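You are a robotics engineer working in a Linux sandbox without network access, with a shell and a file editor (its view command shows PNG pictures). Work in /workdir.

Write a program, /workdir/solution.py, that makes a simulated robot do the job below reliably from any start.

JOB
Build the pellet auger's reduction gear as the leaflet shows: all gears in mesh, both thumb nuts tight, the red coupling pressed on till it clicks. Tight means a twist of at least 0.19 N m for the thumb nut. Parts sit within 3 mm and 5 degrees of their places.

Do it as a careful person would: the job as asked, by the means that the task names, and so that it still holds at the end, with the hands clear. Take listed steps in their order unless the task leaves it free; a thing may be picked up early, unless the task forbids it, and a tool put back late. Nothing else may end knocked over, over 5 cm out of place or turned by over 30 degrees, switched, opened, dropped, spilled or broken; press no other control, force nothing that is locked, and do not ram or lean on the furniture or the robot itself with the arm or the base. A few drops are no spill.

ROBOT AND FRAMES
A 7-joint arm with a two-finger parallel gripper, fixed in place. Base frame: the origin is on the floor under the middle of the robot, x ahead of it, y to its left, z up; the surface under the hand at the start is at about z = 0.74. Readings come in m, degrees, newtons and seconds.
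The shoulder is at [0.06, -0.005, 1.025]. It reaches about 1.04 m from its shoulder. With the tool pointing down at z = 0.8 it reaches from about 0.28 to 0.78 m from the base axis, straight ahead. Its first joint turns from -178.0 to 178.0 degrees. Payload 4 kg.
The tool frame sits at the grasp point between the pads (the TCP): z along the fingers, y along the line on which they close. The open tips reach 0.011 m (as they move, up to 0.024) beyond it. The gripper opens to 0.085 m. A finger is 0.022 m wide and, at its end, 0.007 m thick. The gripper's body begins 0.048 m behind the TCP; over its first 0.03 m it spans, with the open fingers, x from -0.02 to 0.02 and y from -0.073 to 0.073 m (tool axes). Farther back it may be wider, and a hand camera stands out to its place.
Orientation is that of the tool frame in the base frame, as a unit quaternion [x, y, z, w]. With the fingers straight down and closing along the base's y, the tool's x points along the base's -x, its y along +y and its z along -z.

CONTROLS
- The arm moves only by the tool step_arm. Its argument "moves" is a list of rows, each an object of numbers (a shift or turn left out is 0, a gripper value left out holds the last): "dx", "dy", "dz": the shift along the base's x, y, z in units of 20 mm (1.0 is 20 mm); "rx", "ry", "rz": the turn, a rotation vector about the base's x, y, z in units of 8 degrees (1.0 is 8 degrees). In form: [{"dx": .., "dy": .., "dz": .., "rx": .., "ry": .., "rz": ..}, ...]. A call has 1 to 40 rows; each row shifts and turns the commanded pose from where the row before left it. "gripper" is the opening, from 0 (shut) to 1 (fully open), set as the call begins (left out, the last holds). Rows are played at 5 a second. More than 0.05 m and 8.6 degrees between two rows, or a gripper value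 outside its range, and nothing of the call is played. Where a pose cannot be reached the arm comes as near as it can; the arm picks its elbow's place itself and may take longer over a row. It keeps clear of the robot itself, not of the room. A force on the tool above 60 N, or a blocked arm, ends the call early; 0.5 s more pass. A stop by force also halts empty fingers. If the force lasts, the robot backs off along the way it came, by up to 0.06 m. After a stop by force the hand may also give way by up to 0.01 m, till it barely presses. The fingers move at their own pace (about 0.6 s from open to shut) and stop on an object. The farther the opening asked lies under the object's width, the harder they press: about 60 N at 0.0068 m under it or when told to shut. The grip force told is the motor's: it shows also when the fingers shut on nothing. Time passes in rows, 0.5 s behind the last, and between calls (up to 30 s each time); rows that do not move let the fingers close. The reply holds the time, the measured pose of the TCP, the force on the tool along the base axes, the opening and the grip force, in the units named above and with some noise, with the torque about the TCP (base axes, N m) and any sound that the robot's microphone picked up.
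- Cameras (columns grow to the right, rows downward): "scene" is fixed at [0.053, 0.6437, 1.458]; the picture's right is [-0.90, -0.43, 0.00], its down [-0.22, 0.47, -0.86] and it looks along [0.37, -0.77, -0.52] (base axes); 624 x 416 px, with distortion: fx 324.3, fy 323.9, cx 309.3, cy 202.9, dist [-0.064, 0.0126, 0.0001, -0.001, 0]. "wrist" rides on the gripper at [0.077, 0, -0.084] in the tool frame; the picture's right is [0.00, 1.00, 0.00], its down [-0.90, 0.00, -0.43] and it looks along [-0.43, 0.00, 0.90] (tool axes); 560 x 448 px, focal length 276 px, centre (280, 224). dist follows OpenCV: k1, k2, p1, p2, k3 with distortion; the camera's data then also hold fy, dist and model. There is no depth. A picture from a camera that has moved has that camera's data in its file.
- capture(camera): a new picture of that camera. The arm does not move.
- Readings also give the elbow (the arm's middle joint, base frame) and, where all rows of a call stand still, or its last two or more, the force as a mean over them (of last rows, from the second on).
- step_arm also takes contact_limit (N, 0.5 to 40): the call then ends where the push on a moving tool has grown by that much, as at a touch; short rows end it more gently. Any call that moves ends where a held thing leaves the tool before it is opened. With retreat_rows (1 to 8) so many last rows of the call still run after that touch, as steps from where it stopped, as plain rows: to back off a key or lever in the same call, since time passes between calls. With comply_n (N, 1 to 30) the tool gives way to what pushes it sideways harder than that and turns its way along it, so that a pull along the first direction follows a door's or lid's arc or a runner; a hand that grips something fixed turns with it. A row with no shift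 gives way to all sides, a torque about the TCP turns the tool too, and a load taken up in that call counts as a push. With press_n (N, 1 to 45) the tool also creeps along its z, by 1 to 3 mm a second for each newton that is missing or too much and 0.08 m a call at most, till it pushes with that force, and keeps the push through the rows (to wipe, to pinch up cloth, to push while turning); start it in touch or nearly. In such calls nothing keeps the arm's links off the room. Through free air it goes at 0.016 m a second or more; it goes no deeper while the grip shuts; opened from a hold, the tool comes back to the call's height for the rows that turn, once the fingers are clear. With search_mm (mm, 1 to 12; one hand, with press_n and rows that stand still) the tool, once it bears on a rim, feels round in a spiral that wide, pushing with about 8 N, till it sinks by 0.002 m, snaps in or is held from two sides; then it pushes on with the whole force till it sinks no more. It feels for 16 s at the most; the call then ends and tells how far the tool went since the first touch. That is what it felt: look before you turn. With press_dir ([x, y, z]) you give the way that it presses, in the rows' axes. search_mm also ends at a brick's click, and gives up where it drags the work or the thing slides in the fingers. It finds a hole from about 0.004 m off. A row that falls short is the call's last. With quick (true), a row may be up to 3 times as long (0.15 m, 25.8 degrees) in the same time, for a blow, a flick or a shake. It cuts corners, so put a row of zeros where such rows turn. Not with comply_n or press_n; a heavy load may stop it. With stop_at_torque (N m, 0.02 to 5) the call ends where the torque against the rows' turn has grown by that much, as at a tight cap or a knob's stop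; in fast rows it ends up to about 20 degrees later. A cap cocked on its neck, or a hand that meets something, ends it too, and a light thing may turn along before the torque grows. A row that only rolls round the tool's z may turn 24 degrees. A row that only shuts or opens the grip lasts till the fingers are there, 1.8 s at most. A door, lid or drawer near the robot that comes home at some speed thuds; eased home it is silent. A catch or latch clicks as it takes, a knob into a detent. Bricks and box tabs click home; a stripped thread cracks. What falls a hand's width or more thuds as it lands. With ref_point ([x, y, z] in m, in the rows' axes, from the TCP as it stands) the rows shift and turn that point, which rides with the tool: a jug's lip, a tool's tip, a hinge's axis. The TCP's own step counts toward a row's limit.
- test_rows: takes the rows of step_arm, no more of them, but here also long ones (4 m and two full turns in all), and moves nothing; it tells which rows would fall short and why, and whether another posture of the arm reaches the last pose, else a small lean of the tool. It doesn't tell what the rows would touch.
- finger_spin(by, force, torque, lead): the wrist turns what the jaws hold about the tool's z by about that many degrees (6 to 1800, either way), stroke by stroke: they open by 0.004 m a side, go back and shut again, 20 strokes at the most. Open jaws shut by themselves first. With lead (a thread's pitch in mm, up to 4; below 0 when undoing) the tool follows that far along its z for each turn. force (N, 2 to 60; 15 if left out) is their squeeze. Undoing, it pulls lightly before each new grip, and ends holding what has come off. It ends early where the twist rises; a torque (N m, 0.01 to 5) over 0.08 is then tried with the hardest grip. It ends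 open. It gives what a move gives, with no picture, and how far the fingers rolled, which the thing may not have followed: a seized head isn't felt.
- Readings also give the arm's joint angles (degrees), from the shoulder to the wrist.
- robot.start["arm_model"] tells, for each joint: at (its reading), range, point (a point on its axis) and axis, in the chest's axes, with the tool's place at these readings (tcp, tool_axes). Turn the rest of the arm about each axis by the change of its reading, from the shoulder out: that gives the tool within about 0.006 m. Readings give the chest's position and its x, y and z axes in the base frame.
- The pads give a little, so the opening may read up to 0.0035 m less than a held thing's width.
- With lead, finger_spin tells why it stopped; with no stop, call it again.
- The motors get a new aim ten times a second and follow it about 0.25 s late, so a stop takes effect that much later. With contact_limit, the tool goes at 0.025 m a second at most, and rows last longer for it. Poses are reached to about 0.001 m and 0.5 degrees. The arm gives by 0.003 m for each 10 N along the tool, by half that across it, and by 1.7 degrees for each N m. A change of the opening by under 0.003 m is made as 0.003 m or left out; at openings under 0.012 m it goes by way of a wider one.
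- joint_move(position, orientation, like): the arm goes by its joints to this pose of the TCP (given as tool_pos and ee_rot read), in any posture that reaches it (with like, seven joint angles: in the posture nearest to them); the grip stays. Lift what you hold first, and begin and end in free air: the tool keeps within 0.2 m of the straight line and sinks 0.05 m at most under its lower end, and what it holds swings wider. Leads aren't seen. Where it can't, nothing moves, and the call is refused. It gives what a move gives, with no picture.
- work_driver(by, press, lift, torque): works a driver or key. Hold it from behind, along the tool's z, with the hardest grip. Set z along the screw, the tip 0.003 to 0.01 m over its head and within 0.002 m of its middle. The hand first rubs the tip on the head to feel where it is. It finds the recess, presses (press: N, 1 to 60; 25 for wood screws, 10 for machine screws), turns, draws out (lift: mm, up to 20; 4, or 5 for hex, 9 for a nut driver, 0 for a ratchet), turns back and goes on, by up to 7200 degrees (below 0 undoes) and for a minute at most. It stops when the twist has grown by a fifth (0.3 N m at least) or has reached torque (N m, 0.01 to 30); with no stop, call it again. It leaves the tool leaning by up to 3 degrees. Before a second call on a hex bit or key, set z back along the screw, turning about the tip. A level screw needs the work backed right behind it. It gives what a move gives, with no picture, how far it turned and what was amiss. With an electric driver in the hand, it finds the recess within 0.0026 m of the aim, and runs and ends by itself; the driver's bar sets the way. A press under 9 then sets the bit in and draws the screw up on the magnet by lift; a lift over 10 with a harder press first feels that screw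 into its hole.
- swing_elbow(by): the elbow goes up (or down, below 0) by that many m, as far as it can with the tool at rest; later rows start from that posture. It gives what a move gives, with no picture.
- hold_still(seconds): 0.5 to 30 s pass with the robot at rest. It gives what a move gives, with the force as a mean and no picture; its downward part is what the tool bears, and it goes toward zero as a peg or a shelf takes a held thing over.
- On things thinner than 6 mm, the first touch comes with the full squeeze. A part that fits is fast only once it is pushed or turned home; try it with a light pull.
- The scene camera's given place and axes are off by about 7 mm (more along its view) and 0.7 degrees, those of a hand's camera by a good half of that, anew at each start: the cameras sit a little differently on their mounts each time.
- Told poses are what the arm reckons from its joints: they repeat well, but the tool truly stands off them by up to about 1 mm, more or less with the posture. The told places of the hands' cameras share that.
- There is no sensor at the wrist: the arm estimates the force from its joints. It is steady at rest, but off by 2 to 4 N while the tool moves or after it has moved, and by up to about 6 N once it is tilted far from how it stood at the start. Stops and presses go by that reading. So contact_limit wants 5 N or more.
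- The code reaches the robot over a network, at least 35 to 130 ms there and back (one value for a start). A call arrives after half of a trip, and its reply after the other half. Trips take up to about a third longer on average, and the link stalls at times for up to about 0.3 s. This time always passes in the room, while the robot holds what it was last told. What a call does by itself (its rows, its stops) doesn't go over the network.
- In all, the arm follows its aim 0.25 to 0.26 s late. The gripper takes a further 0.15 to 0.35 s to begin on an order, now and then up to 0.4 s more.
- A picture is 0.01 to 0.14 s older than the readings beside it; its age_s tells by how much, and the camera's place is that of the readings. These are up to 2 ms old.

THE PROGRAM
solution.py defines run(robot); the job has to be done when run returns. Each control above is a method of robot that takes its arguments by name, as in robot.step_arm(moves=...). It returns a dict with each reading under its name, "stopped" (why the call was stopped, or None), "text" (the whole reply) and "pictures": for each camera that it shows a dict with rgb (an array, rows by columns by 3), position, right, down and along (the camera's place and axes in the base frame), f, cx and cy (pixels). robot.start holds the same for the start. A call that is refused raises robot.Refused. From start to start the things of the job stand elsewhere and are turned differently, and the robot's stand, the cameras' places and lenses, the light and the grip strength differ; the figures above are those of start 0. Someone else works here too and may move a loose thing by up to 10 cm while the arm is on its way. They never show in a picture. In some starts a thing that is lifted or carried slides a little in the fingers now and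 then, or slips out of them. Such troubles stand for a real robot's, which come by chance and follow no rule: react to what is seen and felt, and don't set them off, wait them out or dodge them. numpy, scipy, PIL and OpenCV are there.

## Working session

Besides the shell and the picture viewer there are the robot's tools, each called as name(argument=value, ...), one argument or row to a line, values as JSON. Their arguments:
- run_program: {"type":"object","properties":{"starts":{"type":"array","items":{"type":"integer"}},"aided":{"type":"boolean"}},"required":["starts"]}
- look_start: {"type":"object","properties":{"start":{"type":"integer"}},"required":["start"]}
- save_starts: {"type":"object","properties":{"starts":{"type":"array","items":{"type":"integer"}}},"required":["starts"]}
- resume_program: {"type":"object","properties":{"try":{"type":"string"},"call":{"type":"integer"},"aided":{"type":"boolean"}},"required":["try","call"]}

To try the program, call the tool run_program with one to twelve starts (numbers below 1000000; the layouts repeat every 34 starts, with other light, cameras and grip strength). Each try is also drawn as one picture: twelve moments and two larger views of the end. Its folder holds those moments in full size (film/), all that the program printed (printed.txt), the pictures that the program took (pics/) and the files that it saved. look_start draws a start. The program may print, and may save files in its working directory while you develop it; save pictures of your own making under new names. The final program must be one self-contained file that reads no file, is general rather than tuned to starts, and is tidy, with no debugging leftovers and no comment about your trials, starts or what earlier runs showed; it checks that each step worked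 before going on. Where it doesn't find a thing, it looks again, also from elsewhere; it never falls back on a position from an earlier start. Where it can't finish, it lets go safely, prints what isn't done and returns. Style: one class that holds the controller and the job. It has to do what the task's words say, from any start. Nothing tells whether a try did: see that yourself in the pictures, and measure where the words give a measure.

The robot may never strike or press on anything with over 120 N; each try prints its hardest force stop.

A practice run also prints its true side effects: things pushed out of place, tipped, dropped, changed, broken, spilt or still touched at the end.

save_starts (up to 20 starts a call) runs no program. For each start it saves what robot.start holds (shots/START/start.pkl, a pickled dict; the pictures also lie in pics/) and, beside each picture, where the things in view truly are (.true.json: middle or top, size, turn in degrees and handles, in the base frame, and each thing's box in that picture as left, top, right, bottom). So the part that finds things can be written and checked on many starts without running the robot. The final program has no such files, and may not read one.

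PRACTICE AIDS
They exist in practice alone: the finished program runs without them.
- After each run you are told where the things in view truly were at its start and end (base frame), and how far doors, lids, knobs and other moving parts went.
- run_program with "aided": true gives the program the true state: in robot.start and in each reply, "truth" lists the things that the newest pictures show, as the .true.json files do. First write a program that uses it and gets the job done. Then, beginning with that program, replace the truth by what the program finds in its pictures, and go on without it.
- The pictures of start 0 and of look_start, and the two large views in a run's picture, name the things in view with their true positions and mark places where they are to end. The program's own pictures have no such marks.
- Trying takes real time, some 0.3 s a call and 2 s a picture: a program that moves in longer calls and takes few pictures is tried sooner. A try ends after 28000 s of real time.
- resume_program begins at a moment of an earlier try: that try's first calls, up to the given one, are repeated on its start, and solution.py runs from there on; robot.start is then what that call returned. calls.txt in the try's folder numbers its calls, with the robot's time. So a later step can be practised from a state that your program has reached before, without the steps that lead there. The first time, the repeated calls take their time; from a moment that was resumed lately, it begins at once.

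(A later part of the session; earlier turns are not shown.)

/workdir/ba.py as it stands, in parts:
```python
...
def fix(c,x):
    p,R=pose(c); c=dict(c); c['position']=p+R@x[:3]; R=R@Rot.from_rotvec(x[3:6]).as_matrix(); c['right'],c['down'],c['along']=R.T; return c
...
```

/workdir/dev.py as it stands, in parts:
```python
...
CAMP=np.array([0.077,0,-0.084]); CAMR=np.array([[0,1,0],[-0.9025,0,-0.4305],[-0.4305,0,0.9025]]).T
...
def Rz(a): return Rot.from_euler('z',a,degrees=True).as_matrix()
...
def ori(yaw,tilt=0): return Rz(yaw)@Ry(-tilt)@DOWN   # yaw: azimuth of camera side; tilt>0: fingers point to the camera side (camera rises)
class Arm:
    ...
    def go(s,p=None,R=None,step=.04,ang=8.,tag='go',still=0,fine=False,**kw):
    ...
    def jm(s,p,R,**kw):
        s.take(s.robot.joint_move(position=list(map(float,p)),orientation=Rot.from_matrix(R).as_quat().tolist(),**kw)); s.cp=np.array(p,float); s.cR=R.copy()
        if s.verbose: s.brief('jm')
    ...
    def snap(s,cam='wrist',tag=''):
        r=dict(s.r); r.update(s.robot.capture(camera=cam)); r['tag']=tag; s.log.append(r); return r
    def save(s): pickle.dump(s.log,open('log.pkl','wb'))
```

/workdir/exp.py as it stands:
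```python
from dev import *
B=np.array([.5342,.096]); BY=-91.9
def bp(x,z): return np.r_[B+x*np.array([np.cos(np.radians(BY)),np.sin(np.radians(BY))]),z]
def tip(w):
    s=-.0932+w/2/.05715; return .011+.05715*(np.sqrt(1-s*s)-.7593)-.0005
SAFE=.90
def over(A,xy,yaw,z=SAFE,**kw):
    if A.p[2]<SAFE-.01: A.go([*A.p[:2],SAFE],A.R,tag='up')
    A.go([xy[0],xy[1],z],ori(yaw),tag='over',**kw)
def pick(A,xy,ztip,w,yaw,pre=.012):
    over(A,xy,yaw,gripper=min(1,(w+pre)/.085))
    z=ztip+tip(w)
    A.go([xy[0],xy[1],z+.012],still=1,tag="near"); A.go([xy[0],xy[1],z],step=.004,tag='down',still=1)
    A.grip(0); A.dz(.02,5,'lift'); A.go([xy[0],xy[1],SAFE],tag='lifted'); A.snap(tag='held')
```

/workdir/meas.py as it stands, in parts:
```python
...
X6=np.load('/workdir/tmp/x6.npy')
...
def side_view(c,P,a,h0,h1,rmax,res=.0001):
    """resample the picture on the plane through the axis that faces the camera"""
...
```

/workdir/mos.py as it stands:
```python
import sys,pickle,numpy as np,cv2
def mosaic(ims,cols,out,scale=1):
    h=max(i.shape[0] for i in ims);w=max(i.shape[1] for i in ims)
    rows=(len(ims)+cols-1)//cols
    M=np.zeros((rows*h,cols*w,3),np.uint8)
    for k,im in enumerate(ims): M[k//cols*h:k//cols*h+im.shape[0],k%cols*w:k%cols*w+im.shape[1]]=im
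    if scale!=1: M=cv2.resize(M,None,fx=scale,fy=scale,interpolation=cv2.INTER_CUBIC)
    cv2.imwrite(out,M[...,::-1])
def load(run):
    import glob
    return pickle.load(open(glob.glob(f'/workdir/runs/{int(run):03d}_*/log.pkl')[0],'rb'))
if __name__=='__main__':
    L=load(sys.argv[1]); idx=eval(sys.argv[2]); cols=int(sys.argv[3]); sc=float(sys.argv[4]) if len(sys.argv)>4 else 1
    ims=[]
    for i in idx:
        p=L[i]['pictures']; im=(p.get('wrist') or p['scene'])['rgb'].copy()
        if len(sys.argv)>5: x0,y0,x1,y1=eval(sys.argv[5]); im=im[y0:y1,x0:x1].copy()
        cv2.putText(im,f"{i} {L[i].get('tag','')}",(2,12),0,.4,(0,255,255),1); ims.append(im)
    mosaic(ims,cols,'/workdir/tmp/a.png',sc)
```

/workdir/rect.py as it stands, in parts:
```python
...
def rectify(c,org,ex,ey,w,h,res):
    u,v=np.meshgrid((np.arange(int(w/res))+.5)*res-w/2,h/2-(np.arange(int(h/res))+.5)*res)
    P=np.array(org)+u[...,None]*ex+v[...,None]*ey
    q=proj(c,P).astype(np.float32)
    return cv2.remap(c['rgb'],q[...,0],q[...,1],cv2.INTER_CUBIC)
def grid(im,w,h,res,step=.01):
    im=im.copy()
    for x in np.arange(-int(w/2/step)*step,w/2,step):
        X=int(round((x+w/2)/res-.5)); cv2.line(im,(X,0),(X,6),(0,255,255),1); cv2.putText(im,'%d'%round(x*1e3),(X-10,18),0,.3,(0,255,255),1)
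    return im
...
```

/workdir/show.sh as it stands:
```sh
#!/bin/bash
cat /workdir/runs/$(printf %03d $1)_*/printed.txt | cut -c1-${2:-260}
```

View /workdir/tmp/a.png

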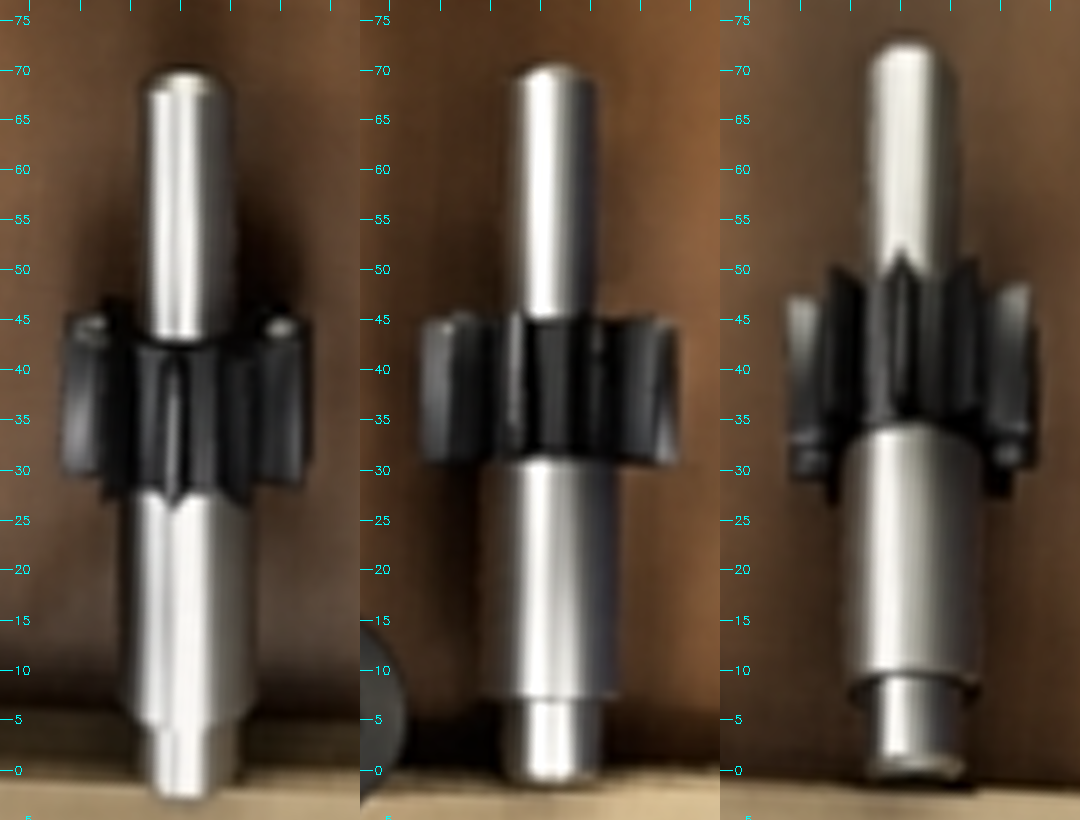

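resume_program(
  try="007_start2",
  call=76,
  aided=true,
)

```text
start 2: the program ran to its end; ended at 253 s after 68 calls; force stops 0; side effects: none; picture: runs/008_start2/film.png
truly, at the start (base frame, m): gear base middle [0.535, 0.096, 0.779], turned -92.0 degrees; sealed bearing middle [0.421, 0.025, 0.752], turned 124.0 degrees; sealed bearing middle [0.457, 0.268, 0.756], turned 50.0 degrees; axle pin middle [0.52, 0.287, 0.78], turned -90.0 degrees; double gear middle [0.451, 0.531, 0.753], turned -28.0 degrees; short spacer middle [0.627, 0.188, 0.746], turned -19.0 degrees; long spacer middle [0.407, 0.255, 0.772], turned -123.0 degrees; sealed bearing middle [0.373, 0.137, 0.754], turned 131.0 degrees; sealed bearing middle [0.348, -0.095, 0.744], turned 168.0 degrees; axle pin middle [0.509, -0.193, 0.78], turned -89.0 degrees; double gear middle [0.649, 0.035, 0.753], turned -42.0 degrees; short spacer middle [0.597, -0.106, 0.746], turned -64.0 degrees; long spacer middle [0.522, -0.395, 0.76], turned -9.0 degrees; brass gear wheel middle [0.336, 0.414, 0.778], turned 143.0 degrees; motor pinion middle [0.489, -0.422, 0.753], turned -177.0 degrees; bearing plate middle [0.395, 0.07, 0.745], turned -90.0 degrees
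truly, at the end (base frame, m): gear base middle [0.535, 0.096, 0.779], turned -92.0 degrees; sealed bearing middle [0.421, 0.025, 0.752], turned 124.0 degrees; sealed bearing middle [0.537, 0.154, 0.755], turned -43.0 degrees; axle pin middle [0.535, 0.116, 0.774], turned -173.0 degrees; double gear middle [0.451, 0.531, 0.753], turned -28.0 degrees; short spacer middle [0.534, 0.077, 0.763], turned -113.0 degrees; long spacer middle [0.407, 0.255, 0.772], turned -123.0 degrees; sealed bearing middle [0.373, 0.137, 0.754], turned 131.0 degrees; sealed bearing middle [0.533, 0.039, 0.756], turned 76.0 degrees; axle pin middle [0.534, 0.077, 0.774], turned 179.0 degrees; double gear middle [0.649, 0.035, 0.753], turned -42.0 degrees; long spacer middle [0.522, -0.395, 0.76], turned -9.0 degrees; brass gear wheel middle [0.323, 0.417, 0.777], turned 147.0 degrees; motor pinion middle [0.489, -0.422, 0.753], turned -177.0 degrees; bearing plate middle [0.395, 0.07, 0.745], turned -90.0 degrees; thumb nut middle [0.355, 0.236, 0.748], turned -151.0 degrees
36, 0.0767, 0.8174] e [  0.   -0.1 -16.8] [ 0.2 -0.2 -0.3] F [-0.3, -0.6, 0.8] T [-0.01, -0.05, 0.33] w 0.0234 0.0 q7 -80.2 mean force: [-0.43, -0.65, 0.79]
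dz t 224.0 p [0.5332, 0.0775, 0.8578] e [-0.4  0.7 23.6] [ 0.2 -0.3 -0.3] F [1.0, 0.4, 0.1] T [-0.17, 0.25, 0.01] w 0.0234 0.0 q7 -82.2 
up t 225.1 p [0.5332, 0.0769, 0.9003] e [ 0.  -0.6  0.3] [0. 0. 0.] F [0.2, -0.5, -1.2] T [0.0, -0.06, 0.02] w 0.0234 0.0 q7 -84.2 
over t 229.2 p [0.3355, 0.414, 0.8999] e [-0.5  0.  -0.1] [-0.2 -0.2  0.2] F [1.8, -1.4, -0.1] T [0.16, 0.24, 0.15] w 0.0234 0.2 q7 -11.2 
go t 230.0 p [0.3356, 0.4136, 0.9001] e [ 0.1 -0.4  0.1] [ 0.1  0.2 -0.1] F [1.7, -1.3, 0.0] T [0.13, 0.2, 0.14] w 0.0234 0.0 q7 -11.2 
go t 233.3 p [0.2888, 0.4451, 0.8345] e [-0.5 -0.   0. ] [-0.1 -0.   0.1] F [0.5, -1.4, 0.6] T [0.12, 0.02, 0.27] w 0.0851 0.0 q7 52.9 
go t 234.5 p [0.2824, 0.4498, 0.8324] e [ 0.3 -0.1  0.7] [-0.1  0.  -0.4] F [-0.2, -1.9, 0.2] T [0.12, -0.11, 0.07] w 0.0851 0.1 q7 42.6 
go t 236.6 p [0.2824, 0.4495, 0.8997] e [ 0.  -0.3 -0.3] [ 0.2 -0.1 -0. ] F [0.9, -1.6, 0.3] T [0.05, 0.14, -0.06] w 0.0851 0.2 q7 25.2 
over t 238.5 p [0.3362, 0.4146, 0.8996] e [ 0.2  0.6 -0.4] [ 0.  -0.1  0.1] F [0.3, -1.8, 0.4] T [0.09, 0.06, 0.13] w 0.0304 0.1 q7 -11.3 
near t 239.7 p [0.3358, 0.4131, 0.8281] e [-0.2 -0.9 -0.2] [-0.  -0.3  0.3] F [0.1, -0.2, 0.0] T [-0.07, 0.0, 0.22] w 0.0304 0.1 q7 -12.3 
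down t 241.0 p [0.3362, 0.4141, 0.8169] e [0.2 0.1 0.6] [-0.4  0.2 -0.2] F [1.3, -0.7, 0.6] T [0.16, 0.18, 0.21] w 0.0304 0.0 q7 -12.6 
grip t 242.2 p [0.3364, 0.4139, 0.8168] e [ 0.4 -0.1  0.5] [-0.1  0.5 -0.2] F [1.7, -0.9, 0.7] T [0.08, 0.2, 0.2] w 0.0095 55.8 q7 -12.2 mean force: [1.32, -0.79, 0.76]
lift t 243.9 p [0.3364, 0.4139, 0.8371] e [ 0.4 -0.1 20.8] [ 0.   0.5 -0.2] F [-0.5, -1.5, -3.1] T [0.12, -0.06, -0.01] w 0.0095 55.3 q7 -11.9 
lifted t 245.1 p [0.3356, 0.4141, 0.9004] e [-0.4  0.1  0.4] [-0.2 -0.2 -0.2] F [1.4, -0.6, 0.3] T [0.09, 0.25, 0.07] w 0.0 44.6 q7 -11.8 stopped in row 2: the held thing left the tool; the commanded pose is now the measured one
over t 249.6 p [0.5354, 0.1527, 0.9003] e [-0.7 -0.8  0.3] [-0.  -0.2 -0.3] F [0.5, -1.2, 0.5] T [0.06, 0.27, 0.1] w 0.0 44.8 q7 -94.6 
go t 250.7 p [0.5359, 0.1537, 0.8386] e [-0.2  0.2  0.3] [-0.1 -0.2 -0.1] F [0.2, -1.6, 0.4] T [0.08, 0.22, 0.12] w 0.0 45.0 q7 -92.3 
touch t 252.9 p [0.5365, 0.1539, 0.8222] e [  0.4   0.4 -16.1] [-0.1 -0.2 -0.1] F [0.7, -1.7, -0.2] T [0.13, 0.16, 0.23] w 0.0 44.4 q7 -91.7 
119.58734464645386
```

```bash
cd /workdir; ./show.sh 8 230 | grep -E "^(touch|search|grip|lift )" ; python3 mos.py 8 "range(15)" 5 1 "(100,60,460,400)"
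```

```text
grip t 153.3 p [0.3481, -0.0944, 0.7682] e [0.1 0.6 0.5] [0.1 0.1 0. ] F [1.1, -1.0, 0.1] T [0.1, 0.22, 0.23] w 0.0252 55.7 q7 31.3 mean force: [0.99, -1.1, 0.27]
lift t 154.9 p [0.3482, -0.0943, 0.7887] e [ 0.2  0.7 21. ] [0.  0.1 0. ] F [1.3, -0.7, -0.9] T [-0.07, 0.31, 0.0] w 0.0252 55.9 q7 30.2 
touch t 162.3 p [0.5322, 0.0384, 0.7831] e [-0.1 -0.1 -4.6] [ 0.2 -0.2  0.1] F [0.0, -0.1, 1.0] T [0.04, -0.06, 0.28] w 0.0252 56.1 q7 -73.4 stopped in row 5: the force on the tool changed by as much as was asked; the commanded po
search t 179.5 p [0.5327, 0.0385, 0.7802] e [ 0.4 -0.  -7.5] [-0.4 -0.1  1.7] F [3.3, 4.1, 6.7] T [0.04, 0.01, 0.17] w 0.0252 55.9 q7 -72.6 mean force: [-0.67, 0.9, 8.66] | the tool went since the first touch: [0.0004, 0.0001, -0.
grip t 181.1 p [0.5326, 0.0384, 0.7801] e [ 0.3 -0.1 -7.6] [-0.4 -0.1  1.7] F [0.5, 0.5, 0.9] T [-0.11, 0.14, 0.08] w 0.0339 0.1 q7 -72.7 mean force: [0.61, 0.69, 1.05]
grip t 190.3 p [0.5089, -0.1925, 0.8114] e [-0.1  0.5  0.2] [-0.1 -0.1 -0.3] F [0.3, -0.8, 0.7] T [0.02, 0.0, 0.18] w 0.0077 56.2 q7 28.4 mean force: [0.27, -0.88, 0.5]
lift t 191.9 p [0.5092, -0.1929, 0.832] e [ 0.2  0.1 20.8] [ 0.  -0.1 -0.3] F [0.6, -1.3, 0.2] T [0.11, 0.1, -0.03] w 0.0077 55.5 q7 28.2 
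touch t 199.9 p [0.5336, 0.0764, 0.8053] e [  0.   -0.4 -13.9] [-0.1 -0.2 -0.1] F [1.0, -1.2, 1.7] T [0.04, 0.14, 0.24] w 0.0077 55.9 q7 -79.8 stopped in row 10: the force on the tool changed by as much as was asked; the commanded
grip t 201.1 p [0.5336, 0.0764, 0.8053] e [  0.   -0.4 -13.9] [-0.1 -0.2 -0.1] F [0.8, -0.9, 1.7] T [0.05, 0.18, 0.24] w 0.0241 0.0 q7 -79.8 mean force: [0.77, -0.87, 1.68]
grip t 210.4 p [0.6276, 0.1885, 0.7692] e [0.6 0.5 1. ] [ 0.2  0.1 -0.1] F [0.7, -1.1, 1.9] T [0.0, 0.09, 0.23] w 0.0147 55.8 q7 -14.6 mean force: [0.46, -1.0, 1.41]
lift t 212.0 p [0.6271, 0.1877, 0.7897] e [ 0.1 -0.3 21.5] [ 0.2  0.1 -0.1] F [-0.2, -0.5, -0.1] T [0.06, -0.03, 0.13] w 0.0147 56.1 q7 -14.7 
touch t 221.4 p [0.5337, 0.0767, 0.8174] e [  0.1  -0.1 -16.8] [ 0.2 -0.2 -0.3] F [-0.4, -0.6, 0.6] T [-0.02, -0.05, 0.36] w 0.0147 55.6 q7 -80.2 
grip t 222.6 p [0.5336, 0.0767, 0.8174] e [  0.   -0.1 -16.8] [ 0.2 -0.2 -0.3] F [-0.3, -0.6, 0.8] T [-0.01, -0.05, 0.33] w 0.0234 0.0 q7 -80.2 mean force: [-0.43, -0.65, 0.79]
grip t 242.2 p [0.3364, 0.4139, 0.8168] e [ 0.4 -0.1  0.5] [-0.1  0.5 -0.2] F [1.7, -0.9, 0.7] T [0.08, 0.2, 0.2] w 0.0095 55.8 q7 -12.2 mean force: [1.32, -0.79, 0.76]
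lift t 243.9 p [0.3364, 0.4139, 0.8371] e [ 0.4 -0.1 20.8] [ 0.   0.5 -0.2] F [-0.5, -1.5, -3.1] T [0.12, -0.06, -0.01] w 0.0095 55.3 q7 -11.9 
touch t 252.9 p [0.5365, 0.1539, 0.8222] e [  0.4   0.4 -16.1] [-0.1 -0.2 -0.1] F [0.7, -1.7, -0.2] T [0.13, 0.16, 0.23] w 0.0 44.4 q7 -91.7 
```

View /workdir/tmp/a.png

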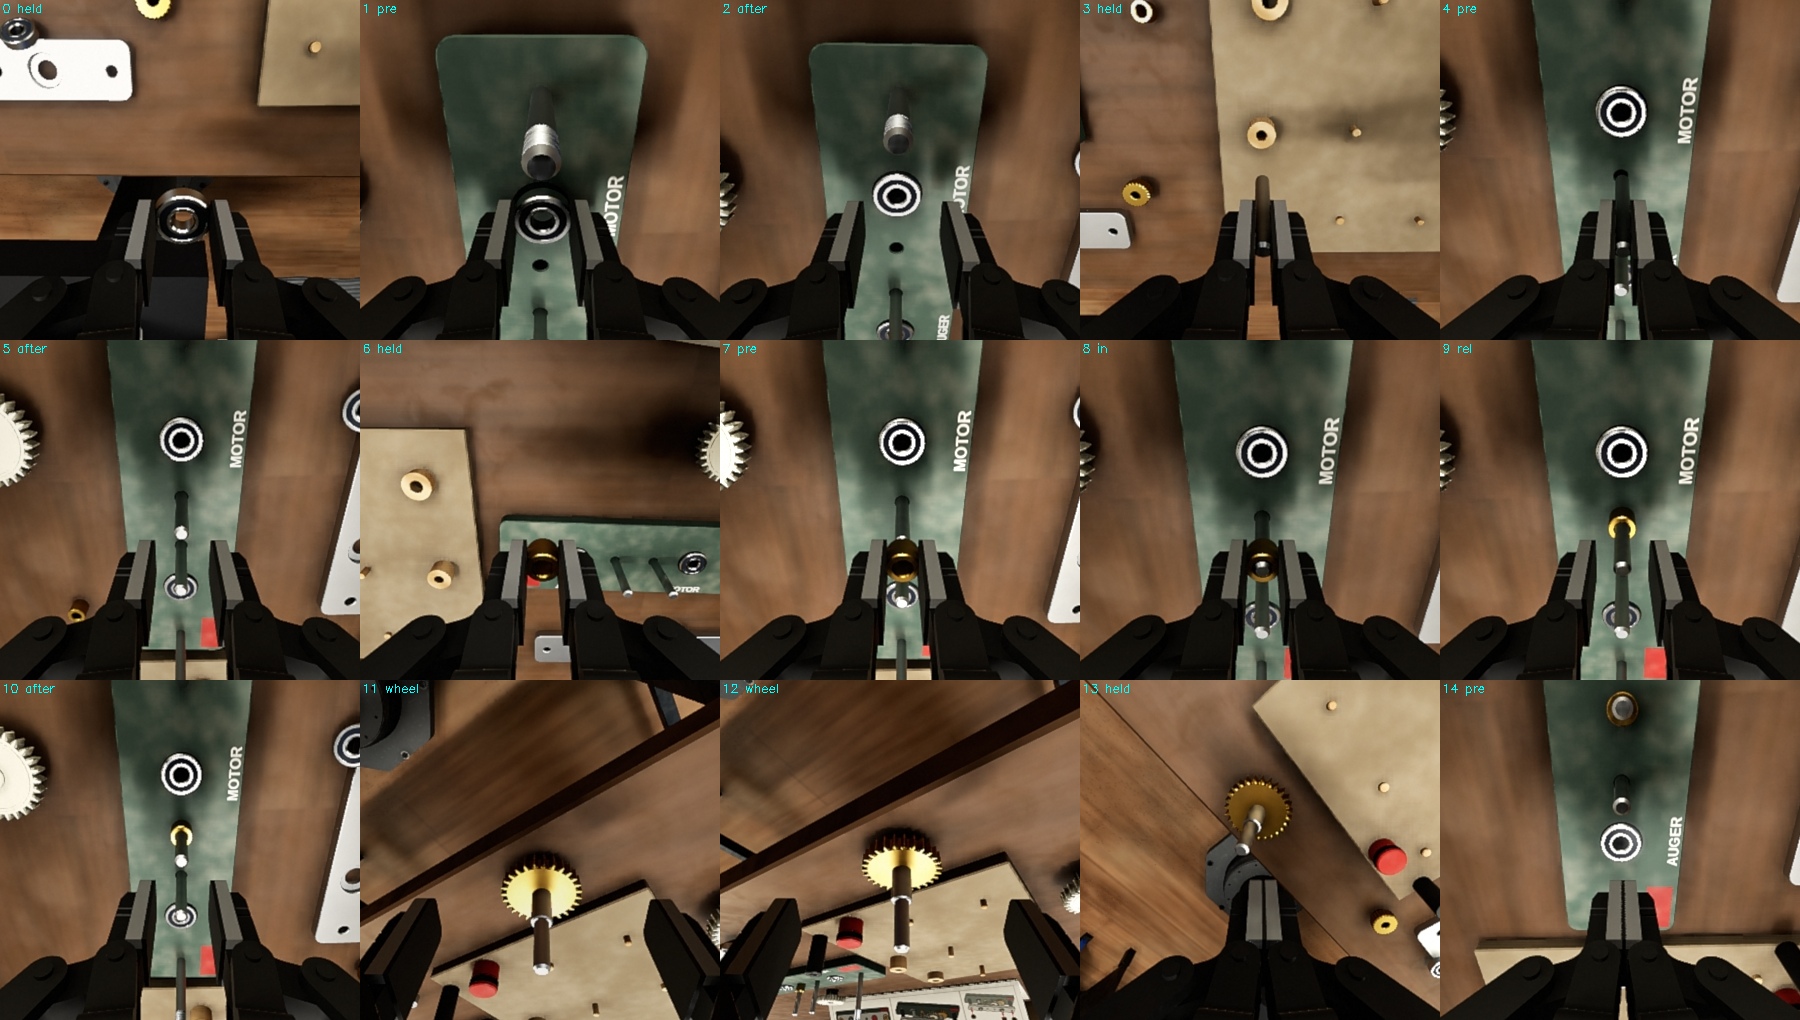

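```bash
cd /workdir; cat > tmp/m.py <<'E'
import sys; sys.path.insert(0,'/workdir')
from meas import *
from rect import rectify
L=load(8); C8=[fix(r['pictures']['wrist'],X6) for r in L]
L=load(6); C=[fix(r['pictures']['wrist'],X6) for r in L]
z=np.array([0,0,1.])
ims=[side_view(C8[i],[.336,.414,.74],z,-.005,.085,.032,.00012) for i in (11,12)]
ims.append(side_view(C[15],[*(np.array([.5342,.096])+.111*np.array([-.033,-1])),.74],z,.0,.09,.012,.00012))
ims.append(side_view(C8[14],[*(np.array([.5342,.096])-.111*np.array([-.033,-1])),.74],z,.0,.09,.012,.00012))
W=np.hstack([i[:745] for i in ims])
def top(c,P,h=.016,res=.0001):
    im=rectify(c,P,np.array([1.,0,0]),np.array([0,1.,0]),2*h,2*h,res)[:320,:320].copy()
    n=im.shape[0]
    for k in range(0,n,int(round(.005/res))):
        k2=(k+n//2)%int(round(.005/res))+k; cv2.line(im,(k2,0),(k2,8),(0,255,255),1)
    return im
T=np.hstack([top(C[26],[.457,.268,.76]),top(C[37],[.627,.188,.753]),top(C[26],[.407,.255,.793]),top(C[23],[.444,-.075,.757]),top(C[40],[.649,.035,.765],.032,.0002)])
a=np.radians(-90); ex=np.array([np.cos(a),np.sin(a),0]); ey=np.array([-ex[1],ex[0],0])
from rect import grid
Pl=grid(rectify(C[22],[.395,.07,.75],ex,ey,.28,.06,.0002),.28,.06,.0002)
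M=np.zeros((745+320+300,1600,3),np.uint8); M[:745,:W.shape[1]]=W; M[745:745+T.shape[0],:T.shape[1]]=T; M[1065:1065+Pl.shape[0],:Pl.shape[1]]=Pl
cv2.imwrite('tmp/a.png',M[...,::-1])
E
python3 tmp/m.py
```

```text
(no output)
```

View /workdir/tmp/a.png

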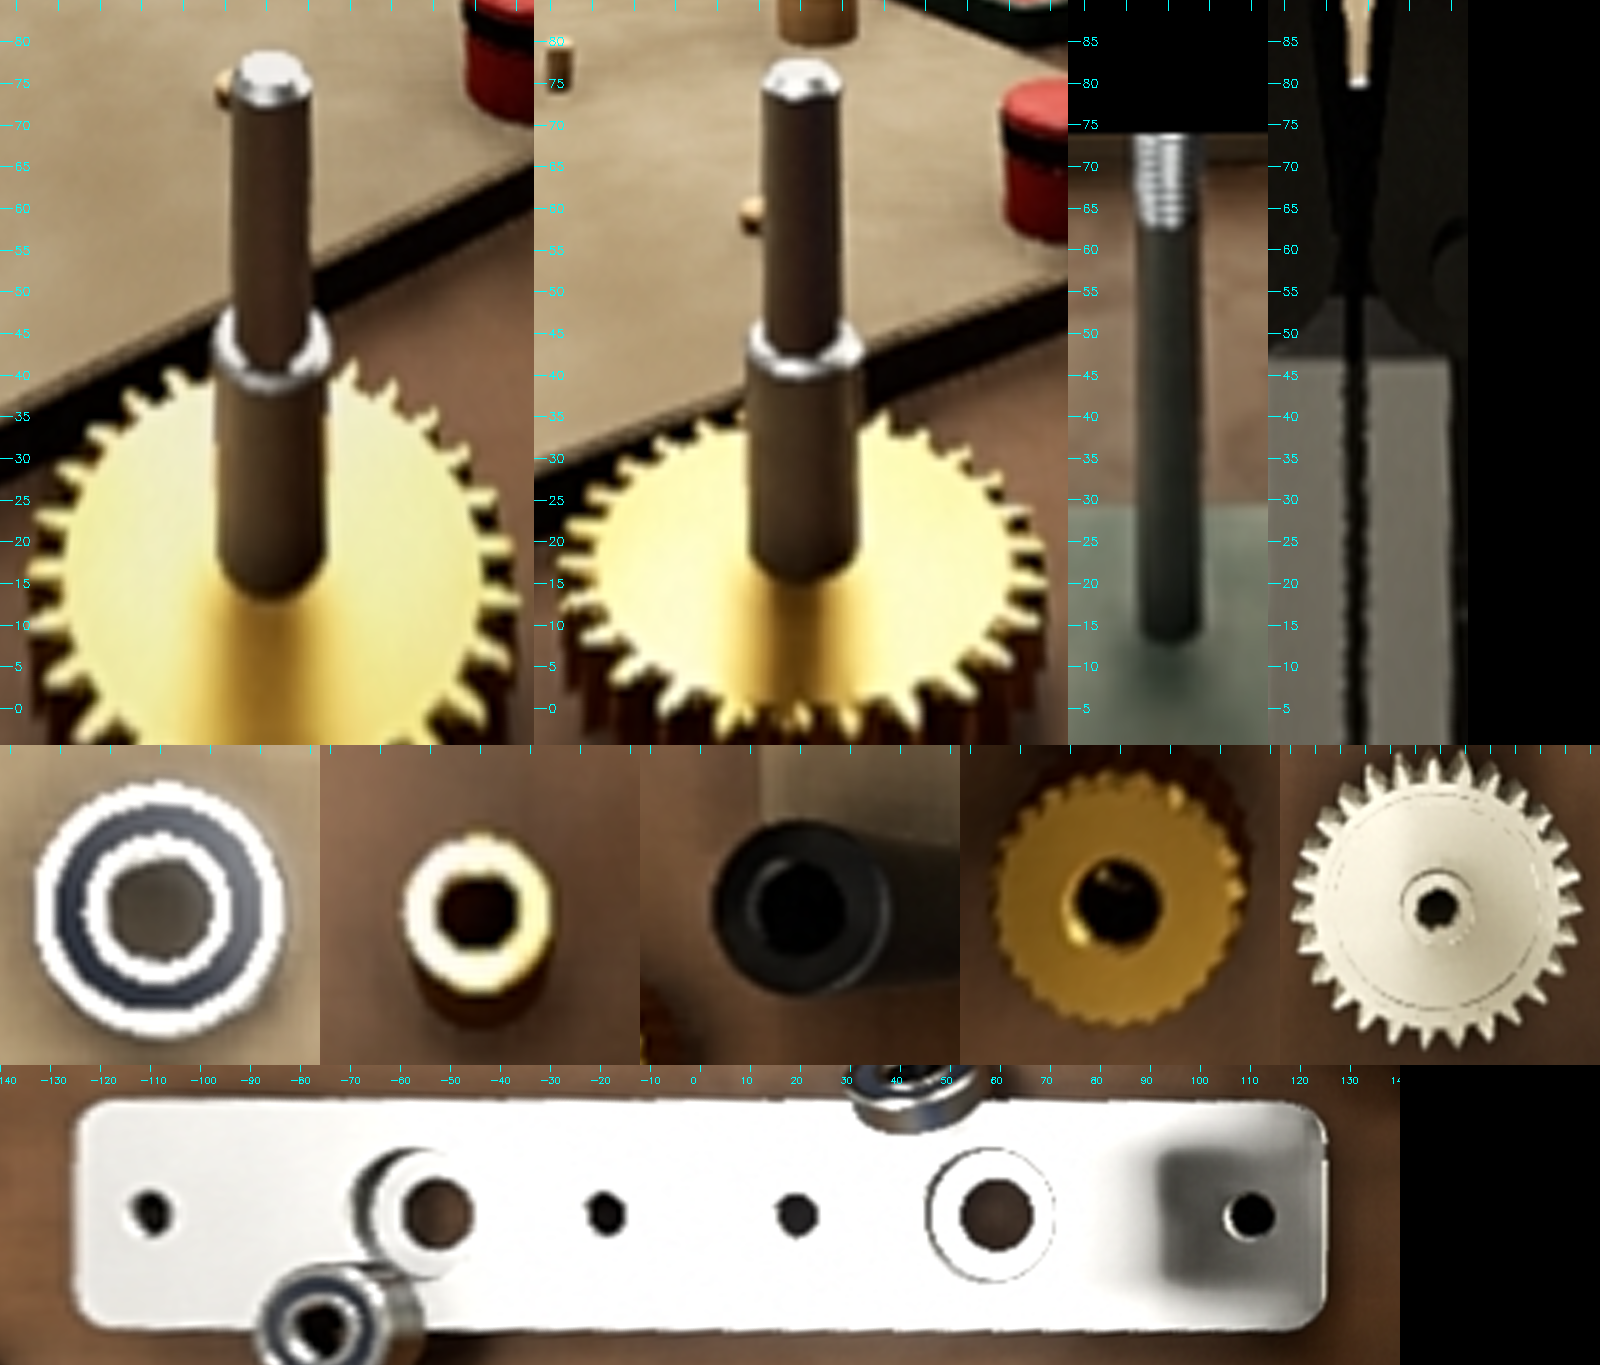

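```bash
cd /workdir
python3 -c "
import json,numpy as np,cv2
im=np.full((1100,1500,3),255,np.uint8)
f=lambda x,y:(int(800-y*800),int(950-x*800))
for r in (.28,.5,.78,.9): cv2.circle(im,f(0,0),int(r*800),(200,200,200),1)
P=[]
for i in range(34):
    al=[]
    for cam in ('scene','wrist'):
      for x in json.load(open(f'shots/{i}/pics/000_{cam}.true.json'))['things']:
        if not any(y['centre']==x['centre'] for y in al): al.append(x)
    pins=[x for x in al if x['name']=='axle pin']; yaw=np.median([x['yaw'] for x in pins])
    for x in al:
        c=(0,0,255) if yaw<-68 else (255,0,0)
        cv2.circle(im,f(*x['centre'][:2]),8 if x['name']=='gear base' else 3,(0,160,0) if x['name']=='gear base' else c,-1 if x['name']!='axle pin' else 1)
        P.append(x['centre'][:2])
        if x['name'] in('leaflet','parts board'): print(i,x)
P=np.array(P); az=np.degrees(np.arctan2(P[:,1],P[:,0])); print(az.min(),az.max(), np.hypot(P[:,0]-.06,P[:,1]).max(),np.hypot(P[:,0]-.06,P[:,1]).min())
cv2.imwrite('tmp/a.png',cv2.resize(im,None,fx=.7,fy=.7,interpolation=cv2.INTER_AREA))
"
```

```text
29 {'name': 'parts board', 'centre': [0.505, 0.195, 0.754], 'size': [0.23, 0.28, 0.028], 'yaw': -80.0, 'tilt': 0, 'foot_top_z': [0.74, 0.768], 'box': [114, 262, 232, 335]}
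29 {'name': 'leaflet', 'centre': [0.795, -0.212, 0.873], 'size': [0.42, 0.193, 0.265], 'yaw': -85.0, 'tilt': 0, 'foot_top_z': [0.74, 1.005], 'box': [93, 134, 202, 245]}
-55.1407931461128 91.96526057192052 0.8546870772393835 0.2247220505424423
```

View /workdir/tmp/a.png

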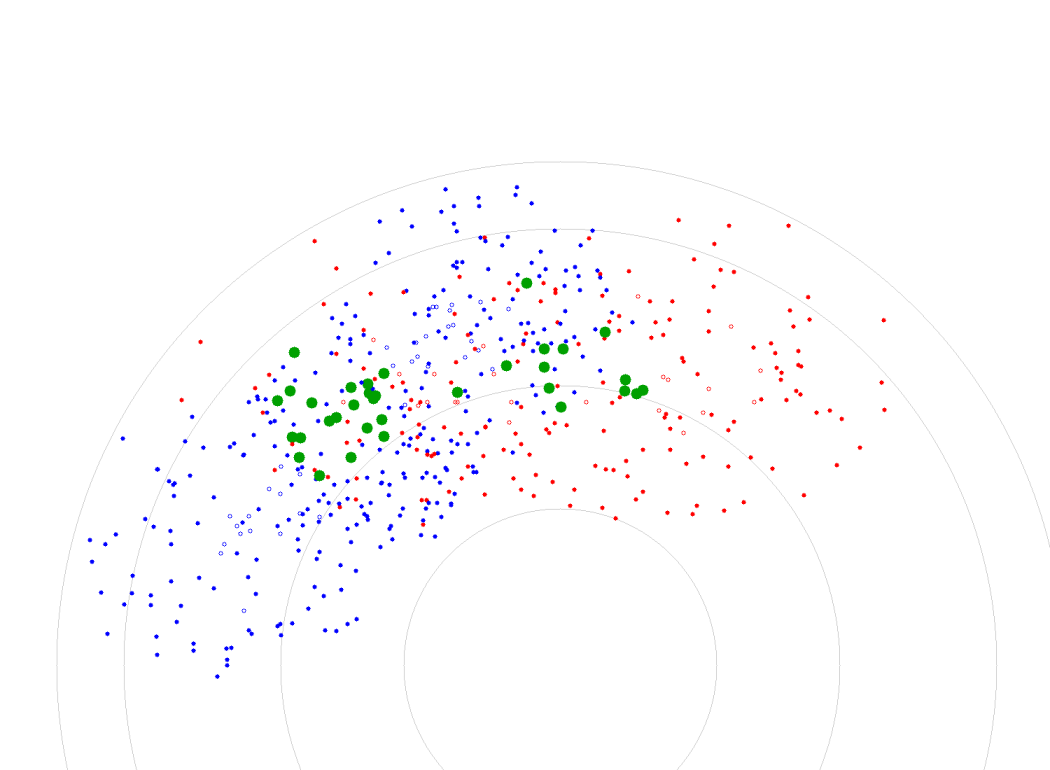

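```bash
cd /workdir; cat > collect.py <<'E'
import sys,os,time; sys.path.insert(0,'/workdir')
from dev import *
def run(robot):
    A=Arm(robot); A.verbose=False; t0=time.time(); T=robot.start['truth']
    A.log.append(dict(robot.start,tag='start'))
    base=[t for t in T if t['name']=='gear base'][0]; b=np.array(base['centre'])
    az0=np.degrees(np.arctan2(b[1],b[0])); azs=lambda p:np.degrees(np.arctan2(p[1],p[0]-.06))
    def cam(rho,az,z,yaw,tilt):
        R=ori(yaw,tilt); return Rz(az)@[rho,0,0]+[0,0,z]-R@CAMP,R
    try:
        p,R=cam(.55,az0-50,1.125,az0-50,0)
        A.jm(p,R,like=[az0-50,20,0,90,0,70,0]); print(A.r['time'],A.q,time.time()-t0)
        for az in az0+np.arange(-50,51,25):
            A.go(*cam(.55,az,1.125,az,0),step=.048,ang=8.4,still=1); A.snap(tag='survey')
        for az in az0+np.arange(54,-55,-18):
            A.go(*cam(.64,az,1.15,az,25),step=.048,ang=8.4,still=1); A.snap(tag='survey')
        print(A.r['time'],A.q,time.time()-t0)
        c=b[:2]*(1-.04/np.linalg.norm(b[:2])); a=azs(c)
        A.go([*c,1.04],ori(a))
        for yaw,tilt in ((-100,0),(-60,-15),(0,0),(60,20),(100,0)):
            R=ori(a+yaw,tilt); A.go(np.array([*c,.90]),R,ang=8.4,still=1); A.snap(tag='base')
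        print(A.r['time'],A.q,time.time()-t0)
        rng=np.random.default_rng(int(abs(b[0]*1e4)))
        odd=[t for t in T if t['tilt']>0]; rest=[t for t in T if t['tilt']==0 and t['name']!='gear base']
        sel=odd+[rest[i] for i in rng.permutation(len(rest))[:max(2,5-len(odd))]]
        sel.sort(key=lambda t:-azs(t['centre']))
        for k,t in enumerate(sel):
            c=np.array(t['centre']); a=azs(c); r=np.hypot(c[0]-.06,c[1]); tilt=np.clip((r-.62)*150,0,30)
            R=ori(a,tilt); p=np.array([c[0],c[1],.76])-R[:,2]*.115-Rz(a)@[.02,0,0]
            for s in (-.07,.07):
                A.go(p+R[:,1]*s,R,step=.048,ang=8.4,still=1,gripper=(1,.45,.3)[k%3]); A.snap(tag='close')
                if A.r['stopped']: print(A.r['stopped'])
        print(A.r['time'],A.q,time.time()-t0)
    finally: A.save()
E
cp collect.py solution.py
```

```text
(no output)
```

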